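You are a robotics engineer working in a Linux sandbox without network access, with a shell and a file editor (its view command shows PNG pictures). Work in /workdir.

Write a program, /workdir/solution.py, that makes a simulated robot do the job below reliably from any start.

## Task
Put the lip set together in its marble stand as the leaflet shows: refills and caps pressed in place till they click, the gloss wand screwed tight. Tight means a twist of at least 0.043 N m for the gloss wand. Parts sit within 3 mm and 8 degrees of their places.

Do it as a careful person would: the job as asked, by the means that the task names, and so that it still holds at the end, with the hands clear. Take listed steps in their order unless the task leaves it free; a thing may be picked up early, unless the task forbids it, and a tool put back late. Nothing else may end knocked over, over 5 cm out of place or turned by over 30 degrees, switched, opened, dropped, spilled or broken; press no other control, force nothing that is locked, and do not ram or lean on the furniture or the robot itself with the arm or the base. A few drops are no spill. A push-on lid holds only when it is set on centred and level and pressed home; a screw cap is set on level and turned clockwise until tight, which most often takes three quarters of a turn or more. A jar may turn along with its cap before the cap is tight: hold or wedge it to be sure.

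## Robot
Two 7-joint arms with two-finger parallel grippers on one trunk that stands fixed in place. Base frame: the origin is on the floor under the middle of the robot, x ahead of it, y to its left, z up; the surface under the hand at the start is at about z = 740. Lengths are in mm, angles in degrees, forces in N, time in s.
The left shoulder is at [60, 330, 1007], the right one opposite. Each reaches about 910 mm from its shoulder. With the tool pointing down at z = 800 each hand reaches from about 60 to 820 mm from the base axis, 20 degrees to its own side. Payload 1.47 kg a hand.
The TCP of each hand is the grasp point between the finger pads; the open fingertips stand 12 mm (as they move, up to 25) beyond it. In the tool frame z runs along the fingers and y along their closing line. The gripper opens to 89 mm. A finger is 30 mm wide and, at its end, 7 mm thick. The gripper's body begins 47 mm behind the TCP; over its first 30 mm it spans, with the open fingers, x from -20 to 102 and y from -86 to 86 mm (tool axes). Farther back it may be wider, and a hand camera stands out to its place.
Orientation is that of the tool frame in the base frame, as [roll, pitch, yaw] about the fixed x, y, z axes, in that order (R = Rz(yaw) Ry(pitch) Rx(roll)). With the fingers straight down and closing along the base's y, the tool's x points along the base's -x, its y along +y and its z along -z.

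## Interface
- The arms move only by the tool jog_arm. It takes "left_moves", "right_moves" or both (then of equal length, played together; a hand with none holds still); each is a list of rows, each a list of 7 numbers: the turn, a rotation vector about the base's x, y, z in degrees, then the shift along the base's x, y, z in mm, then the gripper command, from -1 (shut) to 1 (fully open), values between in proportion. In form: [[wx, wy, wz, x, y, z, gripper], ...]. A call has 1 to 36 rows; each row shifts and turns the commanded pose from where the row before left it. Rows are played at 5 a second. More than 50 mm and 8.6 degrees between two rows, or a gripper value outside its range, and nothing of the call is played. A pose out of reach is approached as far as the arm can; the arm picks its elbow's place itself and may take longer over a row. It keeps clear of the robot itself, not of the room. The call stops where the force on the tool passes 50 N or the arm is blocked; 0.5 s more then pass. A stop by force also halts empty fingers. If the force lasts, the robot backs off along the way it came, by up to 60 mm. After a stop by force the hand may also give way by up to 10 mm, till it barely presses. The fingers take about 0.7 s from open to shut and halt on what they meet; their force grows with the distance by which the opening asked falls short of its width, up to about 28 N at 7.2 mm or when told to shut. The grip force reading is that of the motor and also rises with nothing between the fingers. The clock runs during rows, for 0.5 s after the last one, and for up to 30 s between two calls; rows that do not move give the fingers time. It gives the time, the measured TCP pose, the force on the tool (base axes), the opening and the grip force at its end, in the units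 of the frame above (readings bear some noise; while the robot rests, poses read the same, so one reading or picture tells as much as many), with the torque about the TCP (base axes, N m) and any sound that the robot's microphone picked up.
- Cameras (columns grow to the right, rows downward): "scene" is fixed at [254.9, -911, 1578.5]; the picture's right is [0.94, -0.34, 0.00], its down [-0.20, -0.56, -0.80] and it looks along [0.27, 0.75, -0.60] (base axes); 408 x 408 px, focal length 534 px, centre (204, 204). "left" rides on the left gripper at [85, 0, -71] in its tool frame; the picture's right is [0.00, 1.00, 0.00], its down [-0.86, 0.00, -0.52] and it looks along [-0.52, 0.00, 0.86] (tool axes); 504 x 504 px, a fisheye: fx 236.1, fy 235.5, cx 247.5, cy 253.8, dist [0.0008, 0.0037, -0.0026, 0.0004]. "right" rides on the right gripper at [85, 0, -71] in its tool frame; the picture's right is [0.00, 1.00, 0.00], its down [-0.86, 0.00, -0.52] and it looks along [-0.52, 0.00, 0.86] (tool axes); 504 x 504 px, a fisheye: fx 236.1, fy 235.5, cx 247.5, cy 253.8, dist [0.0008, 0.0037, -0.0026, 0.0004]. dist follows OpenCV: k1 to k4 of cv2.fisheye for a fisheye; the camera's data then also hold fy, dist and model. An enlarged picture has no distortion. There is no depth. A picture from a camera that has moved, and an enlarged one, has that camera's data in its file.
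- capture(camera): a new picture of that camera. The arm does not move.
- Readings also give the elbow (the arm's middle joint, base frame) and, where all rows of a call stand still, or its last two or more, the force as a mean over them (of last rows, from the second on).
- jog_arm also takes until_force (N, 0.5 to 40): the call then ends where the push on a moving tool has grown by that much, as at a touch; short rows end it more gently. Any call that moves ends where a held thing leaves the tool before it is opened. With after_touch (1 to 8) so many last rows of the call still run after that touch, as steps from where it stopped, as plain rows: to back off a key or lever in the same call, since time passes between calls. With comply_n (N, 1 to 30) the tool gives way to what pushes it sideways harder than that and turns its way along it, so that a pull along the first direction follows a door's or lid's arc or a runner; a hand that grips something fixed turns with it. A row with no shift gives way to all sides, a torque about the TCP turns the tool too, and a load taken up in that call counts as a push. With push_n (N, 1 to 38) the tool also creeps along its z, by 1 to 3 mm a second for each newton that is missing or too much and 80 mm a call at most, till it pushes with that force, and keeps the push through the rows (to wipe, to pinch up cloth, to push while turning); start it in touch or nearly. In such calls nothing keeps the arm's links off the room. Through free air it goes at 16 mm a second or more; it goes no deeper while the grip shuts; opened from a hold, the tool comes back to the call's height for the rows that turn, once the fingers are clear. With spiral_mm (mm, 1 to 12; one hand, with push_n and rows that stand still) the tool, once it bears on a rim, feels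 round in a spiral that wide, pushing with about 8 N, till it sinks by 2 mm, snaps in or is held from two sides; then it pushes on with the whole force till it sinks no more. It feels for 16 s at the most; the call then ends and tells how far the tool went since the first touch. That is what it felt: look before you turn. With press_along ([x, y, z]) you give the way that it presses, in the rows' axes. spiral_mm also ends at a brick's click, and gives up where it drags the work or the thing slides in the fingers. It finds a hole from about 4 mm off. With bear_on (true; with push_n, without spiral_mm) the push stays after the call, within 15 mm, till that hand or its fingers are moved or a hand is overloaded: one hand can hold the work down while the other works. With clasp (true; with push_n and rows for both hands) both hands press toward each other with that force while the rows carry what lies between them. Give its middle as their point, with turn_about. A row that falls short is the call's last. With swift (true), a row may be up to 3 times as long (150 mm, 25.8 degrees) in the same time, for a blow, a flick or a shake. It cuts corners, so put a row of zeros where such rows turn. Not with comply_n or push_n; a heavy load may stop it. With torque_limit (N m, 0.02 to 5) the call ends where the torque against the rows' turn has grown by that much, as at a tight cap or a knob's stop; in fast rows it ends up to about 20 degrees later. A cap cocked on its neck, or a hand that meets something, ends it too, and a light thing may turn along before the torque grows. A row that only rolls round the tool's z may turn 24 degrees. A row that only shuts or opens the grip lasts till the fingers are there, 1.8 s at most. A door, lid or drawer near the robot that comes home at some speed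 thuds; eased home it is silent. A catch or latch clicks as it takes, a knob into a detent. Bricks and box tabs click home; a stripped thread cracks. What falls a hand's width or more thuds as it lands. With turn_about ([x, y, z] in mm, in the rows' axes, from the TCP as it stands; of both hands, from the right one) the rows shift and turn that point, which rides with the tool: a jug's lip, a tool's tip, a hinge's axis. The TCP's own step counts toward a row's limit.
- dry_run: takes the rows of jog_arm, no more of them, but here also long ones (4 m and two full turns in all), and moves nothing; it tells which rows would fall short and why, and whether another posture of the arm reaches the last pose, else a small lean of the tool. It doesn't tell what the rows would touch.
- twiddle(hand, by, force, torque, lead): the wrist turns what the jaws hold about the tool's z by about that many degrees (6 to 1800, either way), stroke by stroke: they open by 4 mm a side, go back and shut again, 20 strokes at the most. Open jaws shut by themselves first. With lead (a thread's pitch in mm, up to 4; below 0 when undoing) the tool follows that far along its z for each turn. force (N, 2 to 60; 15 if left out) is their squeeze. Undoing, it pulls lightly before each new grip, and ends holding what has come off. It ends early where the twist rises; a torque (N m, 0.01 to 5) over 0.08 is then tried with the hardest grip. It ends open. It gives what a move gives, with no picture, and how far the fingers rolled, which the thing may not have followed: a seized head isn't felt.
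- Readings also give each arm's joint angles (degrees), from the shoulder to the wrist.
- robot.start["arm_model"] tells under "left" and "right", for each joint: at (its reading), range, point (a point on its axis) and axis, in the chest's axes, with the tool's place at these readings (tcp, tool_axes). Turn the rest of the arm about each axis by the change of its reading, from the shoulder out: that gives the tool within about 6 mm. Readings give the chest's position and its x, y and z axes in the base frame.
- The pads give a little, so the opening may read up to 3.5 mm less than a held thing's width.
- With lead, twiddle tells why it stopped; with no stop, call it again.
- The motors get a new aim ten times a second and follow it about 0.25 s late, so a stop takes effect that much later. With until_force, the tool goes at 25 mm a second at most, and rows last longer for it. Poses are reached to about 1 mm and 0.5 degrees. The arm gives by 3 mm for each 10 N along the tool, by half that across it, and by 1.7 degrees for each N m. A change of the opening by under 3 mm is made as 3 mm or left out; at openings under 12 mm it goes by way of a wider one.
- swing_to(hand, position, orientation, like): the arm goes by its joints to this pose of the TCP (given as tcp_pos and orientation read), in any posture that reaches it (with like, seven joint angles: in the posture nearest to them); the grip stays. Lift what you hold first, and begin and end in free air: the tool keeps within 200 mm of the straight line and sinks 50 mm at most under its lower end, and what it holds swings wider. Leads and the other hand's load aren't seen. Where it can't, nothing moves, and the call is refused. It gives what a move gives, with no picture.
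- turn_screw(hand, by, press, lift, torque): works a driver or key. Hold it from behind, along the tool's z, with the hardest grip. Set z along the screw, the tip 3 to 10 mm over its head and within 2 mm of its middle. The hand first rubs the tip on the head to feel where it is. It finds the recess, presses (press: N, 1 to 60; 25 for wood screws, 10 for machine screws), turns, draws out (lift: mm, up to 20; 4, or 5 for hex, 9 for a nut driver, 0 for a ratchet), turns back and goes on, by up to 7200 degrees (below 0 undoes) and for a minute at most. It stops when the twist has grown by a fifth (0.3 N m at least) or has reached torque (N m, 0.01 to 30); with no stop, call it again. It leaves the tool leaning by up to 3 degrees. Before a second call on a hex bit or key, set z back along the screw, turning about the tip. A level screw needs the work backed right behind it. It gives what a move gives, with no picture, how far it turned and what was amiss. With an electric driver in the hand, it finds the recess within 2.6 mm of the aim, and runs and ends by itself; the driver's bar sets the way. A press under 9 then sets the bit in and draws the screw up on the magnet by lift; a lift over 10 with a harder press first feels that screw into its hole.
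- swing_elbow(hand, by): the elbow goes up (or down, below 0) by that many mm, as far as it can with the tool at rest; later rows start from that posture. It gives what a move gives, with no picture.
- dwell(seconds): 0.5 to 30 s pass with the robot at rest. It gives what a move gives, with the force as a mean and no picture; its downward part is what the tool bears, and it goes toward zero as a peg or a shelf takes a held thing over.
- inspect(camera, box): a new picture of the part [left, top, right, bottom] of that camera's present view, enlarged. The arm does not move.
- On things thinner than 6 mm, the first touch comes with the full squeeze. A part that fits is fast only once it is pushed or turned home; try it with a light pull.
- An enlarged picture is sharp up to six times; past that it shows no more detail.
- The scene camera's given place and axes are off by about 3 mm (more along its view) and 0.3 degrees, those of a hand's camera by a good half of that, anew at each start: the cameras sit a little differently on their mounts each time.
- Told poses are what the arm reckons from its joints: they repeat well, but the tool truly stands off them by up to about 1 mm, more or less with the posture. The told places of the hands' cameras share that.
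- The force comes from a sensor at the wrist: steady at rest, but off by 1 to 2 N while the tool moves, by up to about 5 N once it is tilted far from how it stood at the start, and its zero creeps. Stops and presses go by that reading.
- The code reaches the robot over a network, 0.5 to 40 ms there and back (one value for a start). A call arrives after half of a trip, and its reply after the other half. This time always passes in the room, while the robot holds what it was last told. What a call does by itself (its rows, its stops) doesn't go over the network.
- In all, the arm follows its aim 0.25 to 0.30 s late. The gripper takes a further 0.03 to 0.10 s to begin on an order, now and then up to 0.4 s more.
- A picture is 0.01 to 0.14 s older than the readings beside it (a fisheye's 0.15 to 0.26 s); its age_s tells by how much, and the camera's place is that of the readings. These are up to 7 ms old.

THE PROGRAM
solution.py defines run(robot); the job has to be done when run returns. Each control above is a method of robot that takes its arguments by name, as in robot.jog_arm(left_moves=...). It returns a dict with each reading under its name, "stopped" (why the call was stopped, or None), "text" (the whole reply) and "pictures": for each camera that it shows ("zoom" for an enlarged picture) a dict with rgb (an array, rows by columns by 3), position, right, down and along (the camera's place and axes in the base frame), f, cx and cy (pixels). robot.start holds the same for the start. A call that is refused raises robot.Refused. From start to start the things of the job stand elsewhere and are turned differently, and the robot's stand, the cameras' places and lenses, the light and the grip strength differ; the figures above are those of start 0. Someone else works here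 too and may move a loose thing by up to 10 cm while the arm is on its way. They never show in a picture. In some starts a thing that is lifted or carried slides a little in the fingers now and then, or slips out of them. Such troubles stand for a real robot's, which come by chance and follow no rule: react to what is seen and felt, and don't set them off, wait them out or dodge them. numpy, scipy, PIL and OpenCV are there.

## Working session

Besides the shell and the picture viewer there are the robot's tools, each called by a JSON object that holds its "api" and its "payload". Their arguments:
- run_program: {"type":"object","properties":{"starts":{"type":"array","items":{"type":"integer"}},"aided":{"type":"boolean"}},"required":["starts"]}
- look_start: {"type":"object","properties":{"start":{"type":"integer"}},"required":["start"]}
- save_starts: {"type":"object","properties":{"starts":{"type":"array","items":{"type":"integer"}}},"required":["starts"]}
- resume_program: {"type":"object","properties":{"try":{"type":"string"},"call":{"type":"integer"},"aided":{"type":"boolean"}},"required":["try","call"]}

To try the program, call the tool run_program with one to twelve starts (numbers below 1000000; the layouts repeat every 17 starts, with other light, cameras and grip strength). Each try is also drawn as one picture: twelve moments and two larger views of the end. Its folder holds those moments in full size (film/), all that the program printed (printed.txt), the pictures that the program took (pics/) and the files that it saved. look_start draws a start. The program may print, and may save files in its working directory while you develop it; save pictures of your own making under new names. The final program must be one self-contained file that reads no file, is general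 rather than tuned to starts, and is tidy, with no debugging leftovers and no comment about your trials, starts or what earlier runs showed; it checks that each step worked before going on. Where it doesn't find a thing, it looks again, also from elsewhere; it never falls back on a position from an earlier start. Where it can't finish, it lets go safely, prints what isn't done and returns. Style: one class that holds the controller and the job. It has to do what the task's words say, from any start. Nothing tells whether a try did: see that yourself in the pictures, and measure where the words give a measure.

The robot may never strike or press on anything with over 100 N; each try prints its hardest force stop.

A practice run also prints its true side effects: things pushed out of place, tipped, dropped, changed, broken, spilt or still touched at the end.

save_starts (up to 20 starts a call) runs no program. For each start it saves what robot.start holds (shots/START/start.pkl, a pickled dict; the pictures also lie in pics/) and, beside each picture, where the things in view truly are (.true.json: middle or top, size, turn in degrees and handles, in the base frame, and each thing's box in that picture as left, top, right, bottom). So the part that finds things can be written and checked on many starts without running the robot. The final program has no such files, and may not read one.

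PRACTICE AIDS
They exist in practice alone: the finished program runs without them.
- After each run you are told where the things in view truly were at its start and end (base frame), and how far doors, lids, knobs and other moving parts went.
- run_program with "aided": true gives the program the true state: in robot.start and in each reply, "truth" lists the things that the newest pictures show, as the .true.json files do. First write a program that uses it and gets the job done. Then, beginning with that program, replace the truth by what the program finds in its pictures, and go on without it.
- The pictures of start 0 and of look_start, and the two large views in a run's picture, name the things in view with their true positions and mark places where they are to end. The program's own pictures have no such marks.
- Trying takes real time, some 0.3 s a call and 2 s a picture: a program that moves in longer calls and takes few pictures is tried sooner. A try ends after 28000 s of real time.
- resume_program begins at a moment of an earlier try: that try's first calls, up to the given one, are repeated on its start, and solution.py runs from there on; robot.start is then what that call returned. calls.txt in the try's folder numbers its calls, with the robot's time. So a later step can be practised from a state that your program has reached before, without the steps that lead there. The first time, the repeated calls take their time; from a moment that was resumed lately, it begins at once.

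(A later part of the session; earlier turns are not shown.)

```bash
cd /workdir; cat src/a3_fit.py src/a4_holds.py src/b_init.py
```

```text
# Each colour, relative to the wood: the ends of its streak in (log red / green, log blue / green),
# the streak's width, and the range of its log brightness.

SHADES = {'wood': ((-0.02, 0.04), (0.03, -0.03), 0.04, (-0.45, 0.6)),
          'grey': ((-0.17, 0.3), (-0.1, 0.17), 0.04, (-0.45, 0.9)),
          'black': ((-0.19, 0.31), (0.01, -0.01), 0.05, (-3, -0.6)),
          'pink': ((0.06, 0.36), (0.21, 0.27), 0.055, (-0.7, 0.8)),
          'orange': ((0.22, -0.01), (0.35, -0.07), 0.06, (-0.55, 0.5)),
          'red': ((0.55, 0.3), (1.1, 0.33), 0.11, (-1.8, 0.3)),
          'plum': ((0.17, 0.53), (0.5, 0.77), 0.07, (-1.8, 0.4)),
          'gold': ((-0.02, -0.15), (0.22, -0.5), 0.065, (-0.8, 0.8))}


def colour_evidence(rgb, wood):
    """For each colour an image that runs from -1 (another colour) to 1 (this one)."""
    smooth = cv2.GaussianBlur(rgb.astype(np.float32), (0, 0), 0.6)
    red, green, blue = np.moveaxis(np.log((smooth + 8) / (wood + 8)), -1, 0)
    brightness, distances = (red + green + blue) / 3, {}
    # A channel that is clipped may truly be any higher.
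    slack = np.moveaxis(np.float32(smooth > 250), -1, 0)
    for colour, (start, end, width, (darkest, brightest)) in SHADES.items():
        off = np.inf
        for shade in np.linspace(start, end, 5, dtype=np.float32):
            misses = [(shade[0] - red + green, slack[0]), (shade[1] - blue + green, slack[2])]
            off = np.minimum(off, sum((miss - np.clip(miss, -slack[1], own)) ** 2 for miss, own in misses))
        excess = brightness - np.clip(brightness, darkest, brightest)
        distances[colour] = np.sqrt(off / width ** 2 + (excess / 0.1) ** 2)
    evidence = {}
    for colour, distance in distances.items():
        rival = np.min([distances[pale] for pale in ('wood', 'grey', 'pink') if pale != colour], 0)
        evidence[colour] = np.clip(np.minimum(rival, 2.8) - distance, -1, 1).astype(np.float32)
    evidence['hole'] = np.minimum(np.clip(-5 * (brightness + 0.25), -1, 1), -evidence['gold']).astype(np.float32)
    return evidence


def votes_for(colour, views, height):
    """A map of how well the pictures agree on a colour at some height over the table, from 0 to 2."""
    points = np.dstack([MAP, np.full(MAP.shape[:2], TABLE + height)])
    votes, voters = 0, 1.0
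    for view in views:
        pixels = project(view, points)
        shown = np.linalg.norm(points - view.pose[:3, 3], axis=2) < sample(view.unclaimed, pixels)
        votes, voters = votes + shown * (sample(view.evidence[colour], pixels) + 1), voters + shown
    return votes / voters


def nudged(poses, steps, pivot):
    """Poses shifted and turned by steps (x, y, z and a rotation vector) about a point of their own."""
    centre = shift(*np.moveaxis(apply(poses, pivot[None])[..., 0, :], -1, 0))
    steps = np.moveaxis(steps, -1, 0)
    return shift(*steps[:3]) @ centre @ turn(*steps[3:]) @ inv(centre) @ poses


def colour_match(thing, poses, views):
    """How much of the thing's surface, in square mm, the pictures confirm at each pose, and of how much."""
    points, areas, colours = thing.surface
    points, areas = apply(poses, points), areas @ np.swapaxes(poses[:, :3, :3], 1, 2)
    score, total = 0, 1e-6
    for view in views:
        sight = view.pose[:3, 3] - points
        distance = np.sqrt(np.einsum('npi,npi->np', sight, sight))
        pixels = project(view, points)
        usual = view.pose[2, 3] - TABLE
        weight = np.maximum(np.einsum('npi,npi->np', areas, sight), 0) * usual ** 2 / distance ** 3
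        weight *= distance < sample(view.unclaimed, pixels)
        for colour in set(colours):
            chosen = colours == colour
            score = score + (weight[:, chosen] * sample(view.evidence[colour], pixels[:, chosen])).sum(1)
        total = total + weight.sum(1)
    return score, total


def freedom(spread, axes=np.eye(3)):
    """The six steps that a pose is in doubt by: `spread` along and round the given axes."""
    return np.kron(np.eye(2), axes.T) * np.array(spread, float)[:, None]


def match_colours(thing, poses, views, basis):
    """Improves several guesses side by side by shrinking random steps; gives the best and its score."""
    random, pivot = np.random.default_rng(0), np.array([0, 0, thing.height / 2])
    for stage in range(9):
        steps = random.normal(size=(len(poses), max(24, 160 // len(poses)), 6)) @ basis * 0.72 ** stage
        steps[:, 0] = 0
        tries = nudged(poses[:, None], steps, pivot)
        scores = colour_match(thing, tries.reshape(-1, 4, 4), views)[0].reshape(len(poses), -1)
        order = np.argsort(-scores.max(1))[:max(4, int(0.6 * len(poses)))]
        poses = tries[order, scores.argmax(1)[order]]
    return poses[0], scores.max()


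def edge_lines(thing, eye):
    """Points on a thing's rims and on its contours as seen from the eye, and the directions of these lines."""
    lines, spacing = [], min(thing.size / 40, 2.5)
    for solid in thing.solids + thing.holes:
        for ring in solid.rings[solid.sharp]:
            points, normals, _ = outline(solid, ring, spacing)
            lines.append((points, np.cross((0, 0, 1), normals)))
    for solid in thing.solids:
        for low, high in zip(solid.rings, solid.rings[1:]):
            heights = np.arange(low[0] + spacing / 2, high[0], spacing) if low[1] == high[1] else []
            for side in (-1, 1):
                point = np.array([solid.x, 0.0])
                for _ in range(4):
                    normal = side * unit((eye[:2] - point)[::-1] * (1, -1))
                    point = (solid.x, 0) + np.sign(normal) * (low[1:3] - low[3]) + low[3] * normal
                points = np.c_[np.tile(point, (len(heights), 1)), heights]
                lines.append((points, 0 * points + (0, 0, 1)))
    return joined(*lines)


def visible_edges(thing, pose, view):
    eye = apply(inv(pose), view.pose[None, :3, 3])[0]
    points, directions = edge_lines(thing, eye)
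    beams = points + unit(eye - points) * np.arange(0.7, 70, 1.5)[:, None, None]
    hidden = (within(thing.solids, beams, -0.1) & ~within(thing.holes, beams, 0.1)).any(0)
    depth = sample(view.depth, project(view, apply(pose, points))[None])[0]
    shown = ~hidden & (np.linalg.norm(points - eye, axis=1) < depth)
    return points[shown], directions[shown]


def edge_profiles(thing, pose, views, reach, moves):
    """Across each expected edge: the contrast within `reach` mm, and how each move shifts the edge."""
    offsets, profiles = np.linspace(-reach, reach, 41), []
    for view in views:
        points, directions = visible_edges(thing, pose, view)
        if len(points) == 0:
            continue
        placed = apply(pose, points)
        pixels = project(view, placed)
        across = unit(project(view, apply(pose, points + 0.1 * directions)) - pixels)[:, ::-1] * (1, -1)
        zoom = view.focal[0] / np.linalg.norm(placed - view.pose[:3, 3], axis=1)
        places = pixels[:, None] + (across * zoom[:, None])[:, None] * offsets[:, None]
        slope = sum(sample(image, places) * across[:, axis, None, None] for axis, image in enumerate(view.slopes))
        effects = ((project(view, apply(moves, points)) - pixels) * across).sum(2) / zoom
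        profiles.append((np.linalg.norm(slope, axis=2), effects.T))
    return (offsets, *joined(*profiles)) if profiles else (offsets, [], [])


def match_edges(thing, pose, views, basis):
    """Draws a pose onto the pictures' edges; gives it and the share of the expected edges found there."""
    random, pivot, gone = np.random.default_rng(0), np.array([0, 0, thing.height / 2]), np.zeros(6)
    spread = np.linalg.norm(basis, axis=1)
    widest = 2.5 * max(*spread[:3], np.radians(max(spread[3:])) * thing.size / 3)
    for reach in (widest, widest / 2, 1.0, 0.6, 0.5):
        offsets, contrast, effects = edge_profiles(thing, pose, views, reach, nudged(pose, 0.01 * basis, pivot))
        if len(contrast) < 30:
            return pose, 0.0
        effects, strength, rows = effects / 0.01, contrast / (contrast + 0.02), np.arange(len(contrast))
        peaks = (contrast > np.roll(contrast, 1, 1)) & (contrast >= np.roll(contrast, -1, 1)) & (contrast > 0.008)
        peaks[:, [0, -1]] = False
        step = np.zeros(6)
        if reach > 1:
            width = np.eye(6) * reach / widest
            for _ in range(10):
                tries = step + random.normal(size=(300, 6)) @ width
                columns = np.interp(tries @ effects.T, offsets, np.arange(len(offsets)))
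                scores = sample(strength, np.stack(np.broadcast_arrays(columns, rows), -1)).mean(1)
                best = tries[np.argsort(0.002 * ((tries + gone) ** 2).sum(1) - scores)[:25]]
                step, width = best.mean(0), np.linalg.cholesky(1.3 * np.cov(best.T) + 1e-6 * np.eye(6)).T
        else:
            column = (peaks * strength * np.exp(-(offsets / reach) ** 2)).argmax(1)
            weight, found = (peaks * strength)[rows, column], offsets[column]
            for _ in range(6):
                trust = weight / (1 + ((effects @ step - found) / 0.15) ** 2) / 0.4 ** 2
                step = np.linalg.solve(effects.T * trust @ effects + np.eye(6), effects.T @ (trust * found) - gone)
        pose, gone = nudged(pose, step @ basis, pivot), gone + step
    return pose, np.mean((weight > 0) & (np.abs(effects @ step - found) < 0.3))


def fit(thing, poses, views, rough, fine):
    """The best pose near the given ones, by colours and then by edges, and how well it fits, up to 1."""
    pose = match_colours(thing, poses, views, rough)[0] if rough is not None else poses[0]
    poses, supports = zip(*[match_edges(thing, pose, [view], fine) for view in views])
    pose = mean_pose(poses)
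    score, total = colour_match(thing, pose[None], views)
    support, colour = np.mean(supports), max(score[0] / total[0], 0)
    return Record(pose=pose, support=support, colour=colour, quality=np.sqrt(support * colour))


# Holds

def finger_gap(thing, pose, tools):
    """How far the fingers, shut on a part or just open, stay above its lowest point."""
    fingers = joined(finger_boxes(thing.how.width), finger_boxes(thing.how.width + 14))
    return lowest(fingers, tools) - lowest(thing.boxes, pose)


def holds_for(part, start, goal, berth):
    """For each side and slant the best tool pose on a part that is to go from one pose to another.

    Gives these holds in the part's frame, their costs and how far above the goal each has to let go.
    """
    how, tip, found = part.how, fingertip(part.how.width), []
    across, along = combinations(np.arange(-24, 25, 2), np.arange(-10, part.height + 10, 1.5))
    lines = [0] if how.round else np.multiply([-0.35, 0, 0.35], how.width)
    band = np.transpose(combinations(lines, [0], np.arange(*how.band) + 0.5))
    sides = np.arange(0, 360, 15 if how.round and upright(start) else 90)
    for slant in range(-180, 180, 15):
        holds = shift(across, 0, along) @ pointing(0, slant) @ shift(z=-tip)
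        x, _, z = np.moveaxis(apply(inv(holds), band), -1, 0)
        touched = (np.abs(x) < 13) & (z < tip - 1.5) & (z > tip - 35)
        contact = touched.sum(1) / len(lines)
        depth = tip - apply(inv(holds), np.outer([0, part.height], UP))[..., 2].min(1)
        quality = 2 * np.maximum(18 - contact, 0) + 0.1 * depth + 0.3 * np.abs((x * touched).sum(1)) / (touched.sum(1) + 1)
        firm = (contact >= 7) & (depth < 55)
        for side in sides if firm.any() else []:
            turned = turn(z=side) @ holds[firm]
            if min(lean(start @ turned[0]), lean(goal @ turned[0])) < 100:
                continue
            short = np.maximum(berth.sunk + 2.5 - finger_gap(part, goal, goal @ turned), 0)
            usable = (finger_gap(part, start, start @ turned) > 2.5) & (short <= berth.drop)
            cost = np.where(usable, quality[firm] + (short > 0) * (25 + short), np.inf)
            if usable.any():
                found.append((turned[cost.argmin()], cost.min(), short[cost.argmin()]))
    return [np.array(column) for column in zip(*found)]


def squared(part, pose):
    """A part's pose in the tool frame, once the shut fingers have centred it and lined it up."""
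    if part.how.round:
        pose = rolled(pose, np.cross((0, 1, 0), pose[:3, 2]))
    facing = pose[:3, np.abs(pose[1, :2]).argmax()]
    steps = np.degrees(np.cross(facing * np.sign(facing[1]), (0, 1, 0)))
    return nudged(pose, np.r_[0, -middle(part, pose)[1], 0, steps], UP * part.height / 2)

class LipSetJob:
    """Finds the parts with the hand cameras and assembles them."""

    def __init__(self, robot):
        self.robot = robot
        self.state = robot.start
        self.sounds = []
        self.working = None
        self.tabletop = None
        self.arms = {hand: self.load_arm(hand) for hand in HANDS}
        self.aim = {hand: self.tool(hand) for hand in HANDS}
        self.grip = {hand: 1.0 for hand in HANDS}
        self.cameras = {hand: self.load_camera(hand) for hand in HANDS}
        self.things = {name: new_thing(name, kind, colour) for name, kind, colour in THINGS}

    def where(self, thing):
        """A thing's pose; its own record counts from the hand or the thing that carries it."""
        if thing.hand:
            return self.tool(thing.hand) @ thing.pose
        return thing.pose if thing.parent is None else self.where(thing.parent) @ thing.pose

    def load(self, hand):
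        return next((thing for thing in self.things.values() if thing.hand == hand), None)

    def note(self, thing, pose, parent=None, hand=None):
        thing.parent, thing.hand, thing.pose = parent, hand, np.eye(4)
        if parent or hand:
            pose = inv(self.where(thing)) @ pose
        thing.pose = pose

    def taker(self, part):
        return self.things[SEATS[part.name][0]]

    def seat(self, part):
        """The berth that a part is to end in, with the poses, alike but for a turn, that it may have there."""
        poses = shift(*SEATS[part.name][1]) @ turn(z=np.arange(0, 360, 15 if part.how.round else 90))
        return Record(parent=self.taker(part), poses=poses, sunk=part.how.sunk, drop=part.how.drop)

    def poses_at(self, berth):
        return berth.poses if berth.parent is None else self.where(berth.parent) @ berth.poses

    def base_of(self, thing):
        return self.base_of(thing.parent) if thing.parent else thing

    def family(self, thing):
        """The thing and all that it carries."""
        return [thing] + [member for other in self.things.values() if other.parent is thing
                          for member in self.family(other)]
```

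```bash
cd /workdir; cat src/c_motion.py src/d_camera.py
```

```text
    # Arm model

    def load_arm(self, hand):
        start = self.robot.start
        chest = pose_from(start['chest position'], np.transpose(start['chest axes']))
        model = start['arm_model'][hand]
        axes = np.array(model['axis']) @ chest[:3, :3].T
        tool = chest @ pose_from(model['tcp'], np.transpose(model['tool_axes']))
        tool[:3, :3] = Rotation.from_matrix(tool[:3, :3]).as_matrix()
        return Record(at=np.array(model['at']), limits=np.array(model['range']), tool=tool,
                      axes=axes / np.linalg.norm(axes, axis=1, keepdims=True),
                      points=apply(chest, np.array(model['point'])))

    def forward(self, hand, joints):
        """Tool poses, joint axes and joint places for a stack of joint angles."""
        arm = self.arms[hand]
        carried, axes, points = shift(np.zeros(len(joints))), [], []
        for axis, point, angles in zip(arm.axes, arm.points, (joints - arm.at).T):
            axes.append(carried[:, :3, :3] @ axis)
            points.append(carried[:, :3, :3] @ point + carried[:, :3, 3])
            carried = carried @ shift(*point) @ turn(*np.outer(axis, angles)) @ shift(*-point)
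        return carried @ arm.tool, np.stack(axes, 1), np.stack(points, 1)

    def inverse(self, hand, poses, near=None):
        """Joint angles for each pose, elbow up or `near` given ones, and what they have to spare."""
        arm = self.arms[hand]
        if near is None:
            toward = poses[:, :3, 3] - WRIST_BACK * poses[:, :3, 2] - arm.points[0]
            joints, elbow = np.tile([0.0, 30, 0, 90, 0, 70, 0], (len(poses), 1)), 0
            joints[:, 0] = np.degrees(np.arctan2(toward[:, 1], toward[:, 0])) * arm.axes[0, 2]
            tools, axes, _ = self.forward(hand, joints)
            roll = np.einsum('nji,nj->ni', tools[:, :3, :3], poses[:, :3, 0])
            joints[:, 6] = np.degrees(np.arctan2(roll[:, 1], roll[:, 0])) * (axes[:, 6] * tools[:, :3, 2]).sum(1)
        else:
            joints = near + np.zeros((len(poses), 7))
            elbow = self.forward(hand, joints)[1][:, 3, 2]
        for _ in range(24):
            tools, axes, points = self.forward(hand, joints)
            turns, shifts = difference(tools, poses)
            error = np.c_[shifts / 300, np.radians(turns), 0.3 * (elbow - axes[:, 3, 2])]
            elbow_roll = 0.3 * np.cross(axes, axes[:, 3:4])[..., 2:] * (np.arange(7) < 3)[:, None]
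            jacobian = np.concatenate([np.cross(axes, tools[:, None, :3, 3] - points) / 300, axes, elbow_roll], 2)
            damped = jacobian.transpose(0, 2, 1) @ jacobian + 0.002 * np.eye(7)
            step = (jacobian @ np.linalg.solve(damped, error[..., None]))[..., 0]
            joints += np.degrees(step / np.maximum(1, np.abs(step).max(1, keepdims=True) / 0.5))
        if near is None:
            joints = (joints + 180) % 360 - 180
        spare_turn = np.minimum(joints - arm.limits[:, 0], arm.limits[:, 1] - joints).min(1) - 10
        spare_reach = 636 - np.linalg.norm(points[:, 5] - arm.points[0], axis=1)
        found = np.abs(error[:, :6]).max(1) < 0.005
        return joints, np.where(found, np.minimum(spare_turn, spare_reach), -1)

    def joints(self, hand):
        return np.array(self.state[f'{hand}_joint angles'], float)

    def tool(self, hand):
        rotation = Rotation.from_euler('xyz', self.state[f'{hand}_orientation'], degrees=True)
        return pose_from(self.state[f'{hand}_tcp_pos'], rotation.as_matrix())

    def opening(self, hand):
        return self.state[f'{hand}_width']

    # Free room

    def obstacles(self, without=(), floor=TABLE):
        """Everything that is known to stand on the table, and all below the floor."""
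        return joined(boxes_from([(200, 1500, -1500, 1500, TABLE - 100, floor)]),
                      *[(self.where(thing) @ thing.boxes[0], thing.boxes[1]) for thing in self.things.values()
                        if thing.pose is not None and not thing.hand and thing not in without])

    def room(self, poses, opening, obstacles, load=None):
        """The room left round the hand and its load at each pose."""
        own, halves = hand_boxes(opening)
        if load:
            own, halves = joined((own, halves), (load.pose @ load.boxes[0], load.boxes[1]))
        return np.concatenate([gap((poses[first:first + 200, None] @ own, halves), obstacles)
                               for first in range(0, len(poses), 200)])

    def arm_room(self, hand, joints, obstacles):
        """The room left round the forearm and the wrist."""
        points = self.forward(hand, joints)[2]
        centres = np.stack([points[:, 3] + share * (points[:, 5] - points[:, 3]) for share in (0, 0.35, 0.7, 1)], 1)
        return gap((shift(*np.moveaxis(centres, -1, 0)), np.full((4, 3), 60.0)), obstacles)

    # Moves

    def call(self, control, **arguments):
        self.state = getattr(self.robot, control)(**arguments)
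        self.sounds.append(str(self.state.get('heard', '')))
        return not self.state['stopped']

    def rows(self, hand, poses):
        chain = np.concatenate([self.aim[hand][None], poses])
        turns, shifts = difference(chain[:-1], chain[1:])
        rows = np.c_[turns, shifts, np.full(len(poses), self.grip[hand])].tolist()
        return [{f'{hand}_moves': rows[first:first + 36]} for first in range(0, len(rows), 36)]

    def follow(self, hand, poses, **options):
        """Takes the tool through the poses, one a row. False if something stopped it."""
        done = all(self.call('jog_arm', **rows, **options) for rows in self.rows(hand, poses))
        strayed = apart(self.tool(hand), poses[-1])[1] > 8
        gave_way = 'push_n' in options or 'comply_n' in options
        self.aim[hand] = poses[-1] if done and not strayed and not gave_way else self.tool(hand)
        return done

    def slide(self, hand, goal, step=20.0, **options):
        """Moves the tool in a straight line, by at most `step` a row."""
        start = self.aim[hand]
        rotation, offset = difference(start, goal)
        count = int(max(np.linalg.norm(rotation) / 6, np.linalg.norm(offset) / step)) + 1
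        shares = np.arange(1, count + 1) / count
        poses = turn(*np.outer(rotation, shares)) @ pose_from((0, 0, 0), start[:3, :3])
        poses[:, :3, 3] = start[:3, 3] + np.outer(shares, offset)
        return self.follow(hand, poses, **options)

    def rise(self, hand, by, **options):
        return self.slide(hand, shift(z=by) @ self.aim[hand], **options)

    def settle(self, hand, goal, **options):
        """Slides to a pose and takes out what the arm falls short by."""
        if not self.slide(hand, goal, 10, **options):
            return False
        for _ in range(2):
            rotation, offset = difference(self.tool(hand), goal)
            if np.linalg.norm(offset[:2]) > 0.25:
                self.slide(hand, shift(*offset) @ self.aim[hand])
        return True

    def set_opening(self, hand, opening):
        grip = np.clip(2 * opening / FULL_OPENING - 1, -1, 1)
        if grip != self.grip[hand]:
            self.grip[hand] = grip
            self.follow(hand, self.aim[hand][None])

    def lifted(self, hand, poses, by):
        """The poses raised, and drawn toward the shoulder where they would leave the arm's reach."""
        def wrist(tools):
            return tools[..., :3, 3] - WRIST_BACK * tools[..., :3, 2] - self.arms[hand].points[0]
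        raised = shift(z=by) @ poses
        reach = np.maximum(np.linalg.norm(wrist(poses), axis=-1), 640)
        offset = wrist(raised)
        allowed = np.sqrt(np.maximum(reach ** 2 - offset[..., 2] ** 2, 1))
        excess = np.maximum(1 - allowed / np.linalg.norm(offset[..., :2], axis=-1), 0)
        return shift(-excess * offset[..., 0], -excess * offset[..., 1]) @ raised

    def swing(self, hand, goal, joints):
        angles = Rotation.from_matrix(goal[:3, :3]).as_euler('xyz', degrees=True)
        try:
            done = self.call('swing_to', hand=hand, position=goal[:3, 3].tolist(), orientation=angles.tolist(),
                             like=joints.tolist())
        except self.robot.Refused:
            return False
        self.aim[hand] = goal if done else self.tool(hand)
        return done

    def travel(self, hand, goal):
        """Takes the hand to a pose by its joints, going up first and down last as far as that needs."""
        self.clear_way(hand)
        obstacles = self.obstacles(floor=OVERHEAD)
        for height in (0, 40, 80, 130, 200, 280):
            ends = np.array([self.aim[hand], goal])
            ends = self.lifted(hand, ends, np.maximum(ends[:, 2, 3].min() + height - ends[:, 2, 3], 0))
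            first = self.inverse(hand, ends[:1], self.joints(hand))[0][0]
            last = self.inverse(hand, ends[1:], self.inverse(hand, goal[None])[0])[0][0]
            tools = self.forward(hand, np.linspace(first, last, 30))[0]
            if self.room(tools, self.opening(hand), obstacles, self.load(hand)).min() < 25:
                continue
            if self.reposition(hand, ends[0]) and self.swing(hand, ends[1], last):
                return self.reposition(hand, goal)
            if self.state['stopped']:
                break
        return False

    def carry(self, hand, goal):
        """Takes the held part to a tool pose gently, and no higher than the things on its way demand."""
        part, start = self.load(hand), self.aim[hand]
        first = self.inverse(hand, start[None], self.joints(hand))[0][0]
        last = self.inverse(hand, goal[None])[0][0] if apart(start, goal)[0] > 20 else first
        last = self.inverse(hand, goal[None], last)[0][0]
        count = int(max(apart(start, goal)[1] / 16, np.abs(last - first).sum() / 12, apart(start, goal)[0] / 4)) + 2
        path = self.forward(hand, np.linspace(first, last, count))[0]
        path[[0, -1]] = start, goal
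        feet = np.linspace(*[middle(part, pose @ part.pose) for pose in (start, goal)], count)
        path[:, :3, 3] += feet - middle(part, path @ part.pose)
        levels, obstacles = np.arange(0, 200, 8), self.obstacles()
        blocked = [self.room(shift(z=level) @ path, part.how.width, obstacles, part) < 12 for level in levels]
        needed = (np.array(blocked) * (levels + 8)[:, None]).max(0)
        heights = (needed - 10 * np.abs(np.subtract.outer(range(count), range(count)))).max(1)
        path = self.lifted(hand, path, heights)
        if not self.slide(hand, shift(z=min(heights[0], 62)) @ start, 8) or not self.slide(hand, path[0]):
            return False
        if any(self.robot.dry_run(**rows).get(f'{hand} hand would fall short')
               for rows in self.rows(hand, path[::count // 36 + 1])):
            return self.travel(hand, goal)
        return self.follow(hand, path[1:]) and self.reposition(hand, goal)

    def reposition(self, hand, goal):
        return apart(self.aim[hand], goal)[1] < 1 or self.slide(hand, goal, 30)

    def clear_way(self, hand):
        """Sends the other arm out to its side."""
        other = next(name for name in HANDS if name != hand)
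        if self.working != hand:
            self.working = other
            self.park(other)
            self.working = hand

    def park(self, hand):
        side = HANDS[hand]
        goal = shift(330, 520 * side, TABLE + 310) @ pointing(180 + 30 * side, 0)
        if apart(self.aim[hand], goal)[1] > 10:
            self.travel(hand, goal)

    # Pictures

    def load_camera(self, hand):
        """Where a camera sits on its hand, and how it renders the table's wood."""
        view = view_of(self.robot.start['pictures'][hand])
        x, y = combinations(np.arange(380, 640, 10), np.arange(60, 400, 10) * HANDS[hand])
        wood = np.median(sample(view.rgb, project(view, np.c_[x, y, 0 * x + TABLE])[None])[0], 0)
        return Record(lens=view, mount=inv(self.tool(hand)) @ view.pose, correction=np.eye(4), wood=wood)

    def calibrate(self, hand):
        """Corrects a camera's place on its hand by where it shows the open fingers."""
        views = [self.picture(hand, apply(self.tool(hand), corners(boxes_from([(-15, 15, y, y, -26, 12)]), 4)))
                 for y in (-48, 48)]
        expected = views[0].tool @ pose_from((0, 0, 0), [[0, 1, 0], [0, 0, 1], [1, 0, 0]])
        fingers = new_thing('fingers', 'fingers', 'black')
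        seen, support = match_edges(fingers, expected, views, freedom((2.5, 2.5, 2.5, 0, 0, 0)))
        if support > 0.35:
            eye = views[0].tool @ self.cameras[hand].mount
            self.cameras[hand].correction = inv(eye) @ expected @ inv(seen) @ eye

    def picture(self, hand, points=None):
        """The hand camera's whole view, or the part that holds some points enlarged."""
        self.call('dwell', seconds=0.5)
        camera = self.cameras[hand]
        if points is None:
            return self.develop(hand, view_of(self.robot.capture(camera=hand)['pictures'][hand]))
        camera.lens.pose = self.tool(hand) @ camera.mount
        pixels = project(camera.lens, points)
        half = np.clip(np.ptp(pixels, axis=0).max() / 2, 42, 115)
        centre = np.clip((pixels.min(0) + pixels.max(0)) / 2, half, len(camera.lens.rgb) - half)
        box = np.r_[centre - half, centre + half].round().astype(int).tolist()
        return self.develop(hand, view_of(self.robot.inspect(camera=hand, box=box)['pictures']['zoom']))

    def close_up(self, hand, thing, margin):
        return self.picture(hand, apply(self.where(thing), corners(thing.boxes, margin)))

    def develop(self, hand, view):
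        """Adds to a picture what the fits work on: its colours, its slopes and the corrected viewpoint."""
        camera = self.cameras[hand]
        view.tool, view.opening = view.pose @ inv(camera.mount), self.opening(hand)
        view.pose = view.pose @ camera.correction
        view.evidence = colour_evidence(view.rgb, camera.wood)
        smooth = cv2.GaussianBlur(np.sqrt(view.rgb / camera.wood.mean()).astype(np.float32), (0, 0), 1.1)
        view.slopes = [cv2.Sobel(smooth, -1, *order, scale=1 / 8) for order in ((1, 0), (0, 1))]
        view.depth = np.full(view.rgb.shape[:2], 2000, np.float32)
        return view

    def go_and_face(self, point, distance, toward, hands=HANDS, target=None):
        """Brings a hand to where its camera sees the point from about the direction `toward`."""
        obstacles = self.obstacles(floor=OVERHEAD)
        screens = self.obstacles(without=self.family(target) if target else ())
        headings, tilts, extras = combinations(np.arange(0, 360, 20), (-25, -10, 0, 10, 25, 40), (0, 45))
        poses = shift(*point) @ pointing(headings, tilts) @ shift(z=-distance - extras)
        roomy = self.room(poses, FULL_OPENING, obstacles) > 26
        choices = []
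        for hand in hands:
            joints, spare = self.inverse(hand, poses)
            sight = unit((poses @ self.cameras[hand].mount)[:, :3, 3] - point)
            hidden = ray_lengths(point, sight, screens).min(0) < distance
            cost = (np.degrees(np.arccos(np.clip(sight @ unit(np.array(toward, float)), -1, 1))) + 60 * hidden
                    + 0.03 * np.abs(joints - self.joints(hand)).max(1) + 12 * (hand != self.working) + 0.2 * extras)
            usable = roomy & (spare > 0) & (self.arm_room(hand, joints, obstacles) > 10)
            choices += [(cost[i], hand, poses[i]) for i in np.flatnonzero(usable)]
        for _, hand, pose in sorted(choices, key=lambda choice: choice[0])[:3]:
            if self.travel(hand, pose):
                self.set_opening(hand, FULL_OPENING)
                return hand
        return None
```

```bash
cd /workdir; cat src/e_see.py src/f_plan.py
```

```text
    # Seeing

    def prepare(self, views, thing, without=()):
        """Notes in each picture how far it sees past everything else that is known."""
        others = [other for other in self.things.values()
                  if other.sure and other.pose is not None and other not in (thing, *without)]
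        for view in views:
            size = len(view.rgb)
            pixels = np.transpose(combinations(*[np.arange(1.5, size, 4)] * 2))[:, ::-1]
            eye, lines = view.pose[:3, 3], sight_lines(view, pixels)
            own, halves = joined(finger_boxes(view.opening), housing_boxes())
            blind = np.isfinite(ray_lengths(eye, lines, (view.tool @ own[:-1], halves[:-1])).min(0))
            if view.fisheye:
                blind |= (lines @ view.pose[:3, 2] < 0.52) | (lines @ view.tool[:3, 0] < -0.8)
            depth, claimed = np.where(blind, 0, 2000.0), blind.copy()
            if self.tabletop is not None:
                landing = eye[:2] + lines[:, :2] * (eye[2] - TABLE) / np.maximum(-lines[:, 2:], 1e-3)
                claimed |= sample(self.tabletop, (landing[None] - MAP_CORNER) / MAP_CELL)[0] < 1
            for other in others:
                lengths = ray_lengths(eye, lines, (self.where(other) @ other.boxes[0], other.boxes[1])).min(0)
                depth = np.minimum(depth, lengths + 3)
                if other.kind not in ('stand', 'holder') or thing.colour == 'grey':
                    claimed |= np.isfinite(lengths)
            view.depth, view.unclaimed = (
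                cv2.resize(cv2.erode(image.reshape(size // 4, -1).astype(np.float32), None), (size, size),
                           interpolation=cv2.INTER_NEAREST) for image in (depth, depth * ~claimed))

    def resting_poses(self, thing, spot):
        """The ways in which a thing can rest on the table, or on a tray there, with its middle over a spot."""
        headings, level = np.arange(0, 360, 30), TABLE
        if thing.kind == 'leaflet':
            poses = turn(z=[-110, -90, -70]) @ turn(x=-36)
        elif thing.how is None:
            poses = turn(z=headings)
        else:
            ends = turn(z=[0, 30, 60]) @ turn(y=[[0], [180]])
            poses = np.r_[ends.reshape(-1, 4, 4), turn(z=headings) @ turn(y=90)]
            for tray in (self.things['stand'], self.things['holder']):
                base = tray.solids[:1]
                if tray.pose is not None and within(base, apply(inv(tray.pose), np.array([[*spot, TABLE + 8]])))[0]:
                    level = TABLE + base[0].rings[-1, 0]
        poses = poses @ shift(z=-thing.height / 2)
        return shift(*spot, level - lowest(thing.boxes, poses)) @ poses

    def find_tabletop(self, views):
        """Maps the table's top, so that nothing beside it is taken for a part."""
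        self.prepare(views, self.things['leaflet'])
        wood = cv2.morphologyEx(np.uint8(votes_for('wood', views, 0) > 0.8), cv2.MORPH_OPEN, np.ones((7, 7)))
        largest = max(cv2.findContours(wood, cv2.RETR_EXTERNAL, cv2.CHAIN_APPROX_SIMPLE)[0], key=cv2.contourArea)
        corners = cv2.boxPoints(cv2.minAreaRect(largest)).astype(np.int32)
        self.tabletop = cv2.erode(cv2.fillConvexPoly(np.zeros(wood.shape, np.float32), corners, 1), np.ones((7, 7)))

    def likely_spots(self, thing, views, count):
        """The places on the table over which the pictures agree best on the thing's colour."""
        heights = [60] if thing.kind == 'leaflet' else [12, 35]
        votes = np.max([cv2.GaussianBlur(votes_for(thing.colour, views, height), (0, 0), thing.size / 30)
                        for height in heights], 0) * self.tabletop
        spots = []
        while len(spots) < count and (not spots or votes.max() > 0.15):
            spots.append(MAP[np.unravel_index(votes.argmax(), votes.shape)])
            votes[np.linalg.norm(MAP - spots[-1], axis=2) < 0.7 * thing.size] = 0
        return spots

    def guesses(self, thing, views):
        """Where wide pictures may show a thing, the likeliest pose first."""
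        self.prepare(views, thing, self.family(thing))
        basis = freedom((thing.size / 7, thing.size / 7, 0, 0, 0, 12))
        starts = [self.resting_poses(thing, spot) for spot in self.likely_spots(thing, views, 3)]
        found = [match_colours(thing, poses, views, basis) for poses in starts]
        found += [match_colours(thing, home[None], views, basis / 5) for _, home in self.homes(thing)]
        return [pose for pose, score in sorted(found, key=lambda guess: -guess[1]) if score > 0]

    def homes(self, thing):
        """The things that are made to carry a part, each with the part's pose there."""
        places = [('holder', STOCK[thing.name])] if thing.name in STOCK else []
        if thing.how and (self.taker(thing).kind == 'stand' or self.taker(thing).fast):
            places.append(SEATS[thing.name])
        return [(self.things[name], self.where(self.things[name]) @ shift(*place)) for name, place in places
                if self.things[name].pose is not None]

    def bearer(self, thing, pose):
        """The thing that carries a part at this pose, if it sits there as it should."""
        for bearer, home in self.homes(thing):
            offset = inv(home) @ pose
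            if np.hypot(*offset[:2, 3]) < 3.5 and -3 < offset[2, 3] < thing.how.loose + 3 and lean(offset) < 8:
                return bearer
        return None

    def survey(self, places):
        """Wide pictures from above of places on the table."""
        views = []
        for x, y in places:
            hand = self.go_and_face(np.array([x, y, TABLE]), 300, UP, sorted(HANDS, reverse=y < 0)[:1])
            hand = hand or self.go_and_face(np.array([x, y, TABLE]), 300, UP)
            if hand:
                views.append(self.picture(hand))
        return views

    def take_stock(self):
        """Gets a first idea of where everything is."""
        for hand in HANDS:
            self.calibrate(hand)
        views = [self.develop(hand, view_of(self.robot.start['pictures'][hand])) for hand in HANDS]
        views += self.survey(OVERVIEW)
        self.find_tabletop(views)
        holder = self.things['holder']
        for thing in self.things.values():
            if thing.name not in STOCK:
                thing.pose = next(iter(self.guesses(thing, views)), None)
            elif holder.pose is not None:
                self.note(thing, holder.pose @ shift(*STOCK[thing.name]), holder)
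        for thing in self.things.values():
            thing.sure = thing.how is None or thing.name in STOCK

    def recognise(self, thing, views):
        """Settles a thing's pose from close views, whichever way round it lies. False if it is not in them."""
        self.prepare(views, thing)
        pose = self.where(thing)
        flipped = pose @ (shift(z=thing.height) @ turn(y=180) if thing.how else turn(z=180))
        level = freedom((1.5, 1.5, 1, 0.3, 0.3, 3))
        fits = [fit(thing, start[None], views, freedom((4, 4, 0, 0, 0, 10)), level) for start in (pose, flipped)]
        if thing.how and max(found.quality for found in fits) < GOOD_FIT:
            starts = np.r_[pose[None], self.resting_poses(thing, middle(thing, pose)[:2])]
            fits.append(fit(thing, starts, views, freedom((9, 9, 0, 0, 0, 15)), level))
            fits.append(fit(thing, starts, views, freedom((9, 9, 8, 18, 18, 18)), freedom((1.5, 1.5, 1.5, 3, 3, 3))))
            fits[-1].quality -= 0.04
        best = max(fits, key=lambda found: found.quality)
        thing.sure = best.quality > FAIR_FIT
        if not thing.sure:
            return False
        pose = rolled(best.pose, UP) if thing.how and thing.how.round and not upright(best.pose) else best.pose
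        self.note(thing, pose, self.bearer(thing, pose))
        return True

    def refit(self, hand, thing):
        """Sharpens a thing's pose by one look from where the hand is. False if it is not about there."""
        pose, views = self.where(thing), [self.close_up(hand, thing, 4)]
        self.prepare(views, thing)
        if thing.hand:
            closing = self.tool(hand)[:3, 1]
            axes = np.transpose([np.cross(closing, UP), closing, UP])
            rough, fine = freedom((1, 0, 3.5, 0, 4, 0), axes), freedom((0.8, 0.3, 1.5, 0.3, 1.5, 0.3), axes)
        else:
            rough, fine = freedom((4, 4, 0, 0, 0, 4)), freedom((1.5, 1.5, 1, 0.4, 0.4, 2))
        best = fit(thing, pose[None], views, None, fine)
        if best.quality < GOOD_FIT:
            best = max(best, fit(thing, pose[None], views, rough, fine), key=lambda found: found.quality)
        if best.quality < FAIR_FIT:
            return False
        self.note(thing, rolled(best.pose, pose[:3, 0]) if thing.how and thing.how.round else best.pose,
                  thing.parent, thing.hand)
        return True

    def examine(self, thing):
        """Looks closely from two sides at a thing, and at what it stands in."""
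        subjects = [self.base_of(thing), thing] if thing.parent else [thing]
        pose = self.where(thing)
        way = self.where(subjects[0])[:2, 1] if upright(pose) else pose[:2, 2]
        pictures = []
        for side in (1, -1):
            hand = self.go_and_face(middle(thing, pose), 115, (*side * way, 1.3), target=thing)
            if hand:
                pictures.append([self.close_up(hand, subject, 15) for subject in subjects])
        return bool(pictures) and all(map(self.recognise, subjects, zip(*pictures)))

    def locate(self, thing):
        """Makes sure where a thing is. If it has gone, searches near its last place, then the whole table."""
        searches = [OVERVIEW, np.add(OVERVIEW, (-70, 0)) * (1, 1.8)]
        if thing.pose is not None:
            if self.examine(thing):
                return True
            if thing.parent and self.locate(self.base_of(thing)) and self.examine(thing):
                return True
            searches.insert(0, self.where(thing)[:2, 3] + [(-60, -70), (-60, 70)])
        for places in searches:
            for pose in self.guesses(thing, self.survey(places))[:3]:
                self.note(thing, pose)
                if self.examine(thing):
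                    return True
        return False

    # Planning

    def effort(self, hand, part, tools):
        """What it costs to grip or let go of a part at each tool pose, and the joint angles there."""
        _, first, index = np.unique(tools.reshape(len(tools), -1).round(2) + 0.0, axis=0,
                                    return_index=True, return_inverse=True)
        tools, obstacles = tools[first], self.obstacles(without=self.family(part))
        joints, spare = self.inverse(hand, tools)
        spare = np.minimum(spare, self.inverse(hand, shift(z=65) @ tools, joints)[1])
        fits, roomy = (self.room(tools, part.how.width + extra, obstacles) > 1 for extra in (8, 20))
        cost = 0.15 * (180 - lean(tools)) + 0.5 * np.maximum(20 - spare, 0) + 10 * ~roomy
        cost[~fits | (spare <= 0) | (self.arm_room(hand, joints, obstacles) < 10)] = np.inf
        return cost[index.ravel()], joints[index.ravel()]

    def plan(self, part, start, berth):
        """The hand and the hold that take a part from a pose to a berth most easily, or None."""
        goals, plans = self.poses_at(berth), []
        options = holds_for(part, start, goals[0], berth)
        for hand in HANDS if options else ():
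            pick_costs, pick_joints = self.effort(hand, part, start @ options[0])
            usable = np.isfinite(pick_costs)
            if not usable.any():
                continue
            holds, hold_costs, shorts = (column[usable] for column in options)
            tools = shift(z=shorts)[:, None] @ goals @ holds[:, None]
            costs, joints = self.effort(hand, part, tools.reshape(-1, 4, 4))
            turning = np.abs(joints.reshape(len(holds), -1, 7) - pick_joints[usable, None]).max(2)
            totals = (costs.reshape(turning.shape) + 0.03 * turning).min(1) + hold_costs + pick_costs[usable]
            plans.append(Record(hand=hand, hold=holds[totals.argmin()], berth=berth,
                                cost=totals.min() + 3 * (hand != self.working)))
        return min((plan for plan in plans if np.isfinite(plan.cost)), key=lambda plan: plan.cost, default=None)

    def free_spots(self, part):
        """Roomy places on the table that both hands reach, the nearest to the part first."""
        spots = shift(*combinations(np.arange(400, 640, 40), np.arange(-200, 201, 40)), TABLE + 30)
        room = gap((spots[:, None], np.array([[1.0, 1, 1]])), self.obstacles(self.family(part), floor=TABLE - 99))
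        cost = np.linalg.norm(spots[:, :2, 3] - self.where(part)[:2, 3], axis=1) - 6 * np.minimum(room, 100)
        return spots[np.argsort(cost)][np.sort(cost) < np.inf][:3, :2, 3]

    def plan_detour(self, part):
        """A plan that sets a part down on the table where it is easier to take on, or None."""
        start = self.where(part)
        attitudes = [turn(z=heading) @ turn(y=90) @ turn(z=roll)
                     for heading in (180, 0, 90, 270, 135, 225, 45, 315) for roll in (0, 90, 180, 270)]
        if part.kind != 'wand':
            attitudes = [turn(z=heading) for heading in (0, 30, 60, 90, 180, 270)] + attitudes
        for spot in self.free_spots(part):
            for attitude in attitudes:
                if attitude[2, :3] @ start[2, :3] < -0.1:
                    continue
                pose = attitude @ shift(z=-part.height / 2)
                pose = shift(*spot, TABLE - lowest(part.boxes, pose)) @ pose
                plan = self.plan(part, start, Record(parent=None, poses=pose[None], sunk=0, drop=0))
                if plan and self.plan(part, pose, self.seat(part)):
                    return plan
        return None

    def shortfall(self, part, goal, berth):
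        """How far above its goal the held part has to be let go, for the fingers' sake."""
        return max(berth.sunk + 1.5 - finger_gap(part, goal, goal @ inv(part.pose)), 0)

    def easiest_goal(self, part, berth):
        """The number of the berth's pose that the held part reaches most easily, or None."""
        goals = self.poses_at(berth)
        short = self.shortfall(part, goals[0], berth)
        costs, joints = self.effort(part.hand, part, shift(z=short) @ goals @ inv(part.pose))
        costs += 0.05 * np.abs(joints - self.joints(part.hand)).max(1)
        return costs.argmin() if np.isfinite(costs.min()) and short < berth.drop + 4 else None
```

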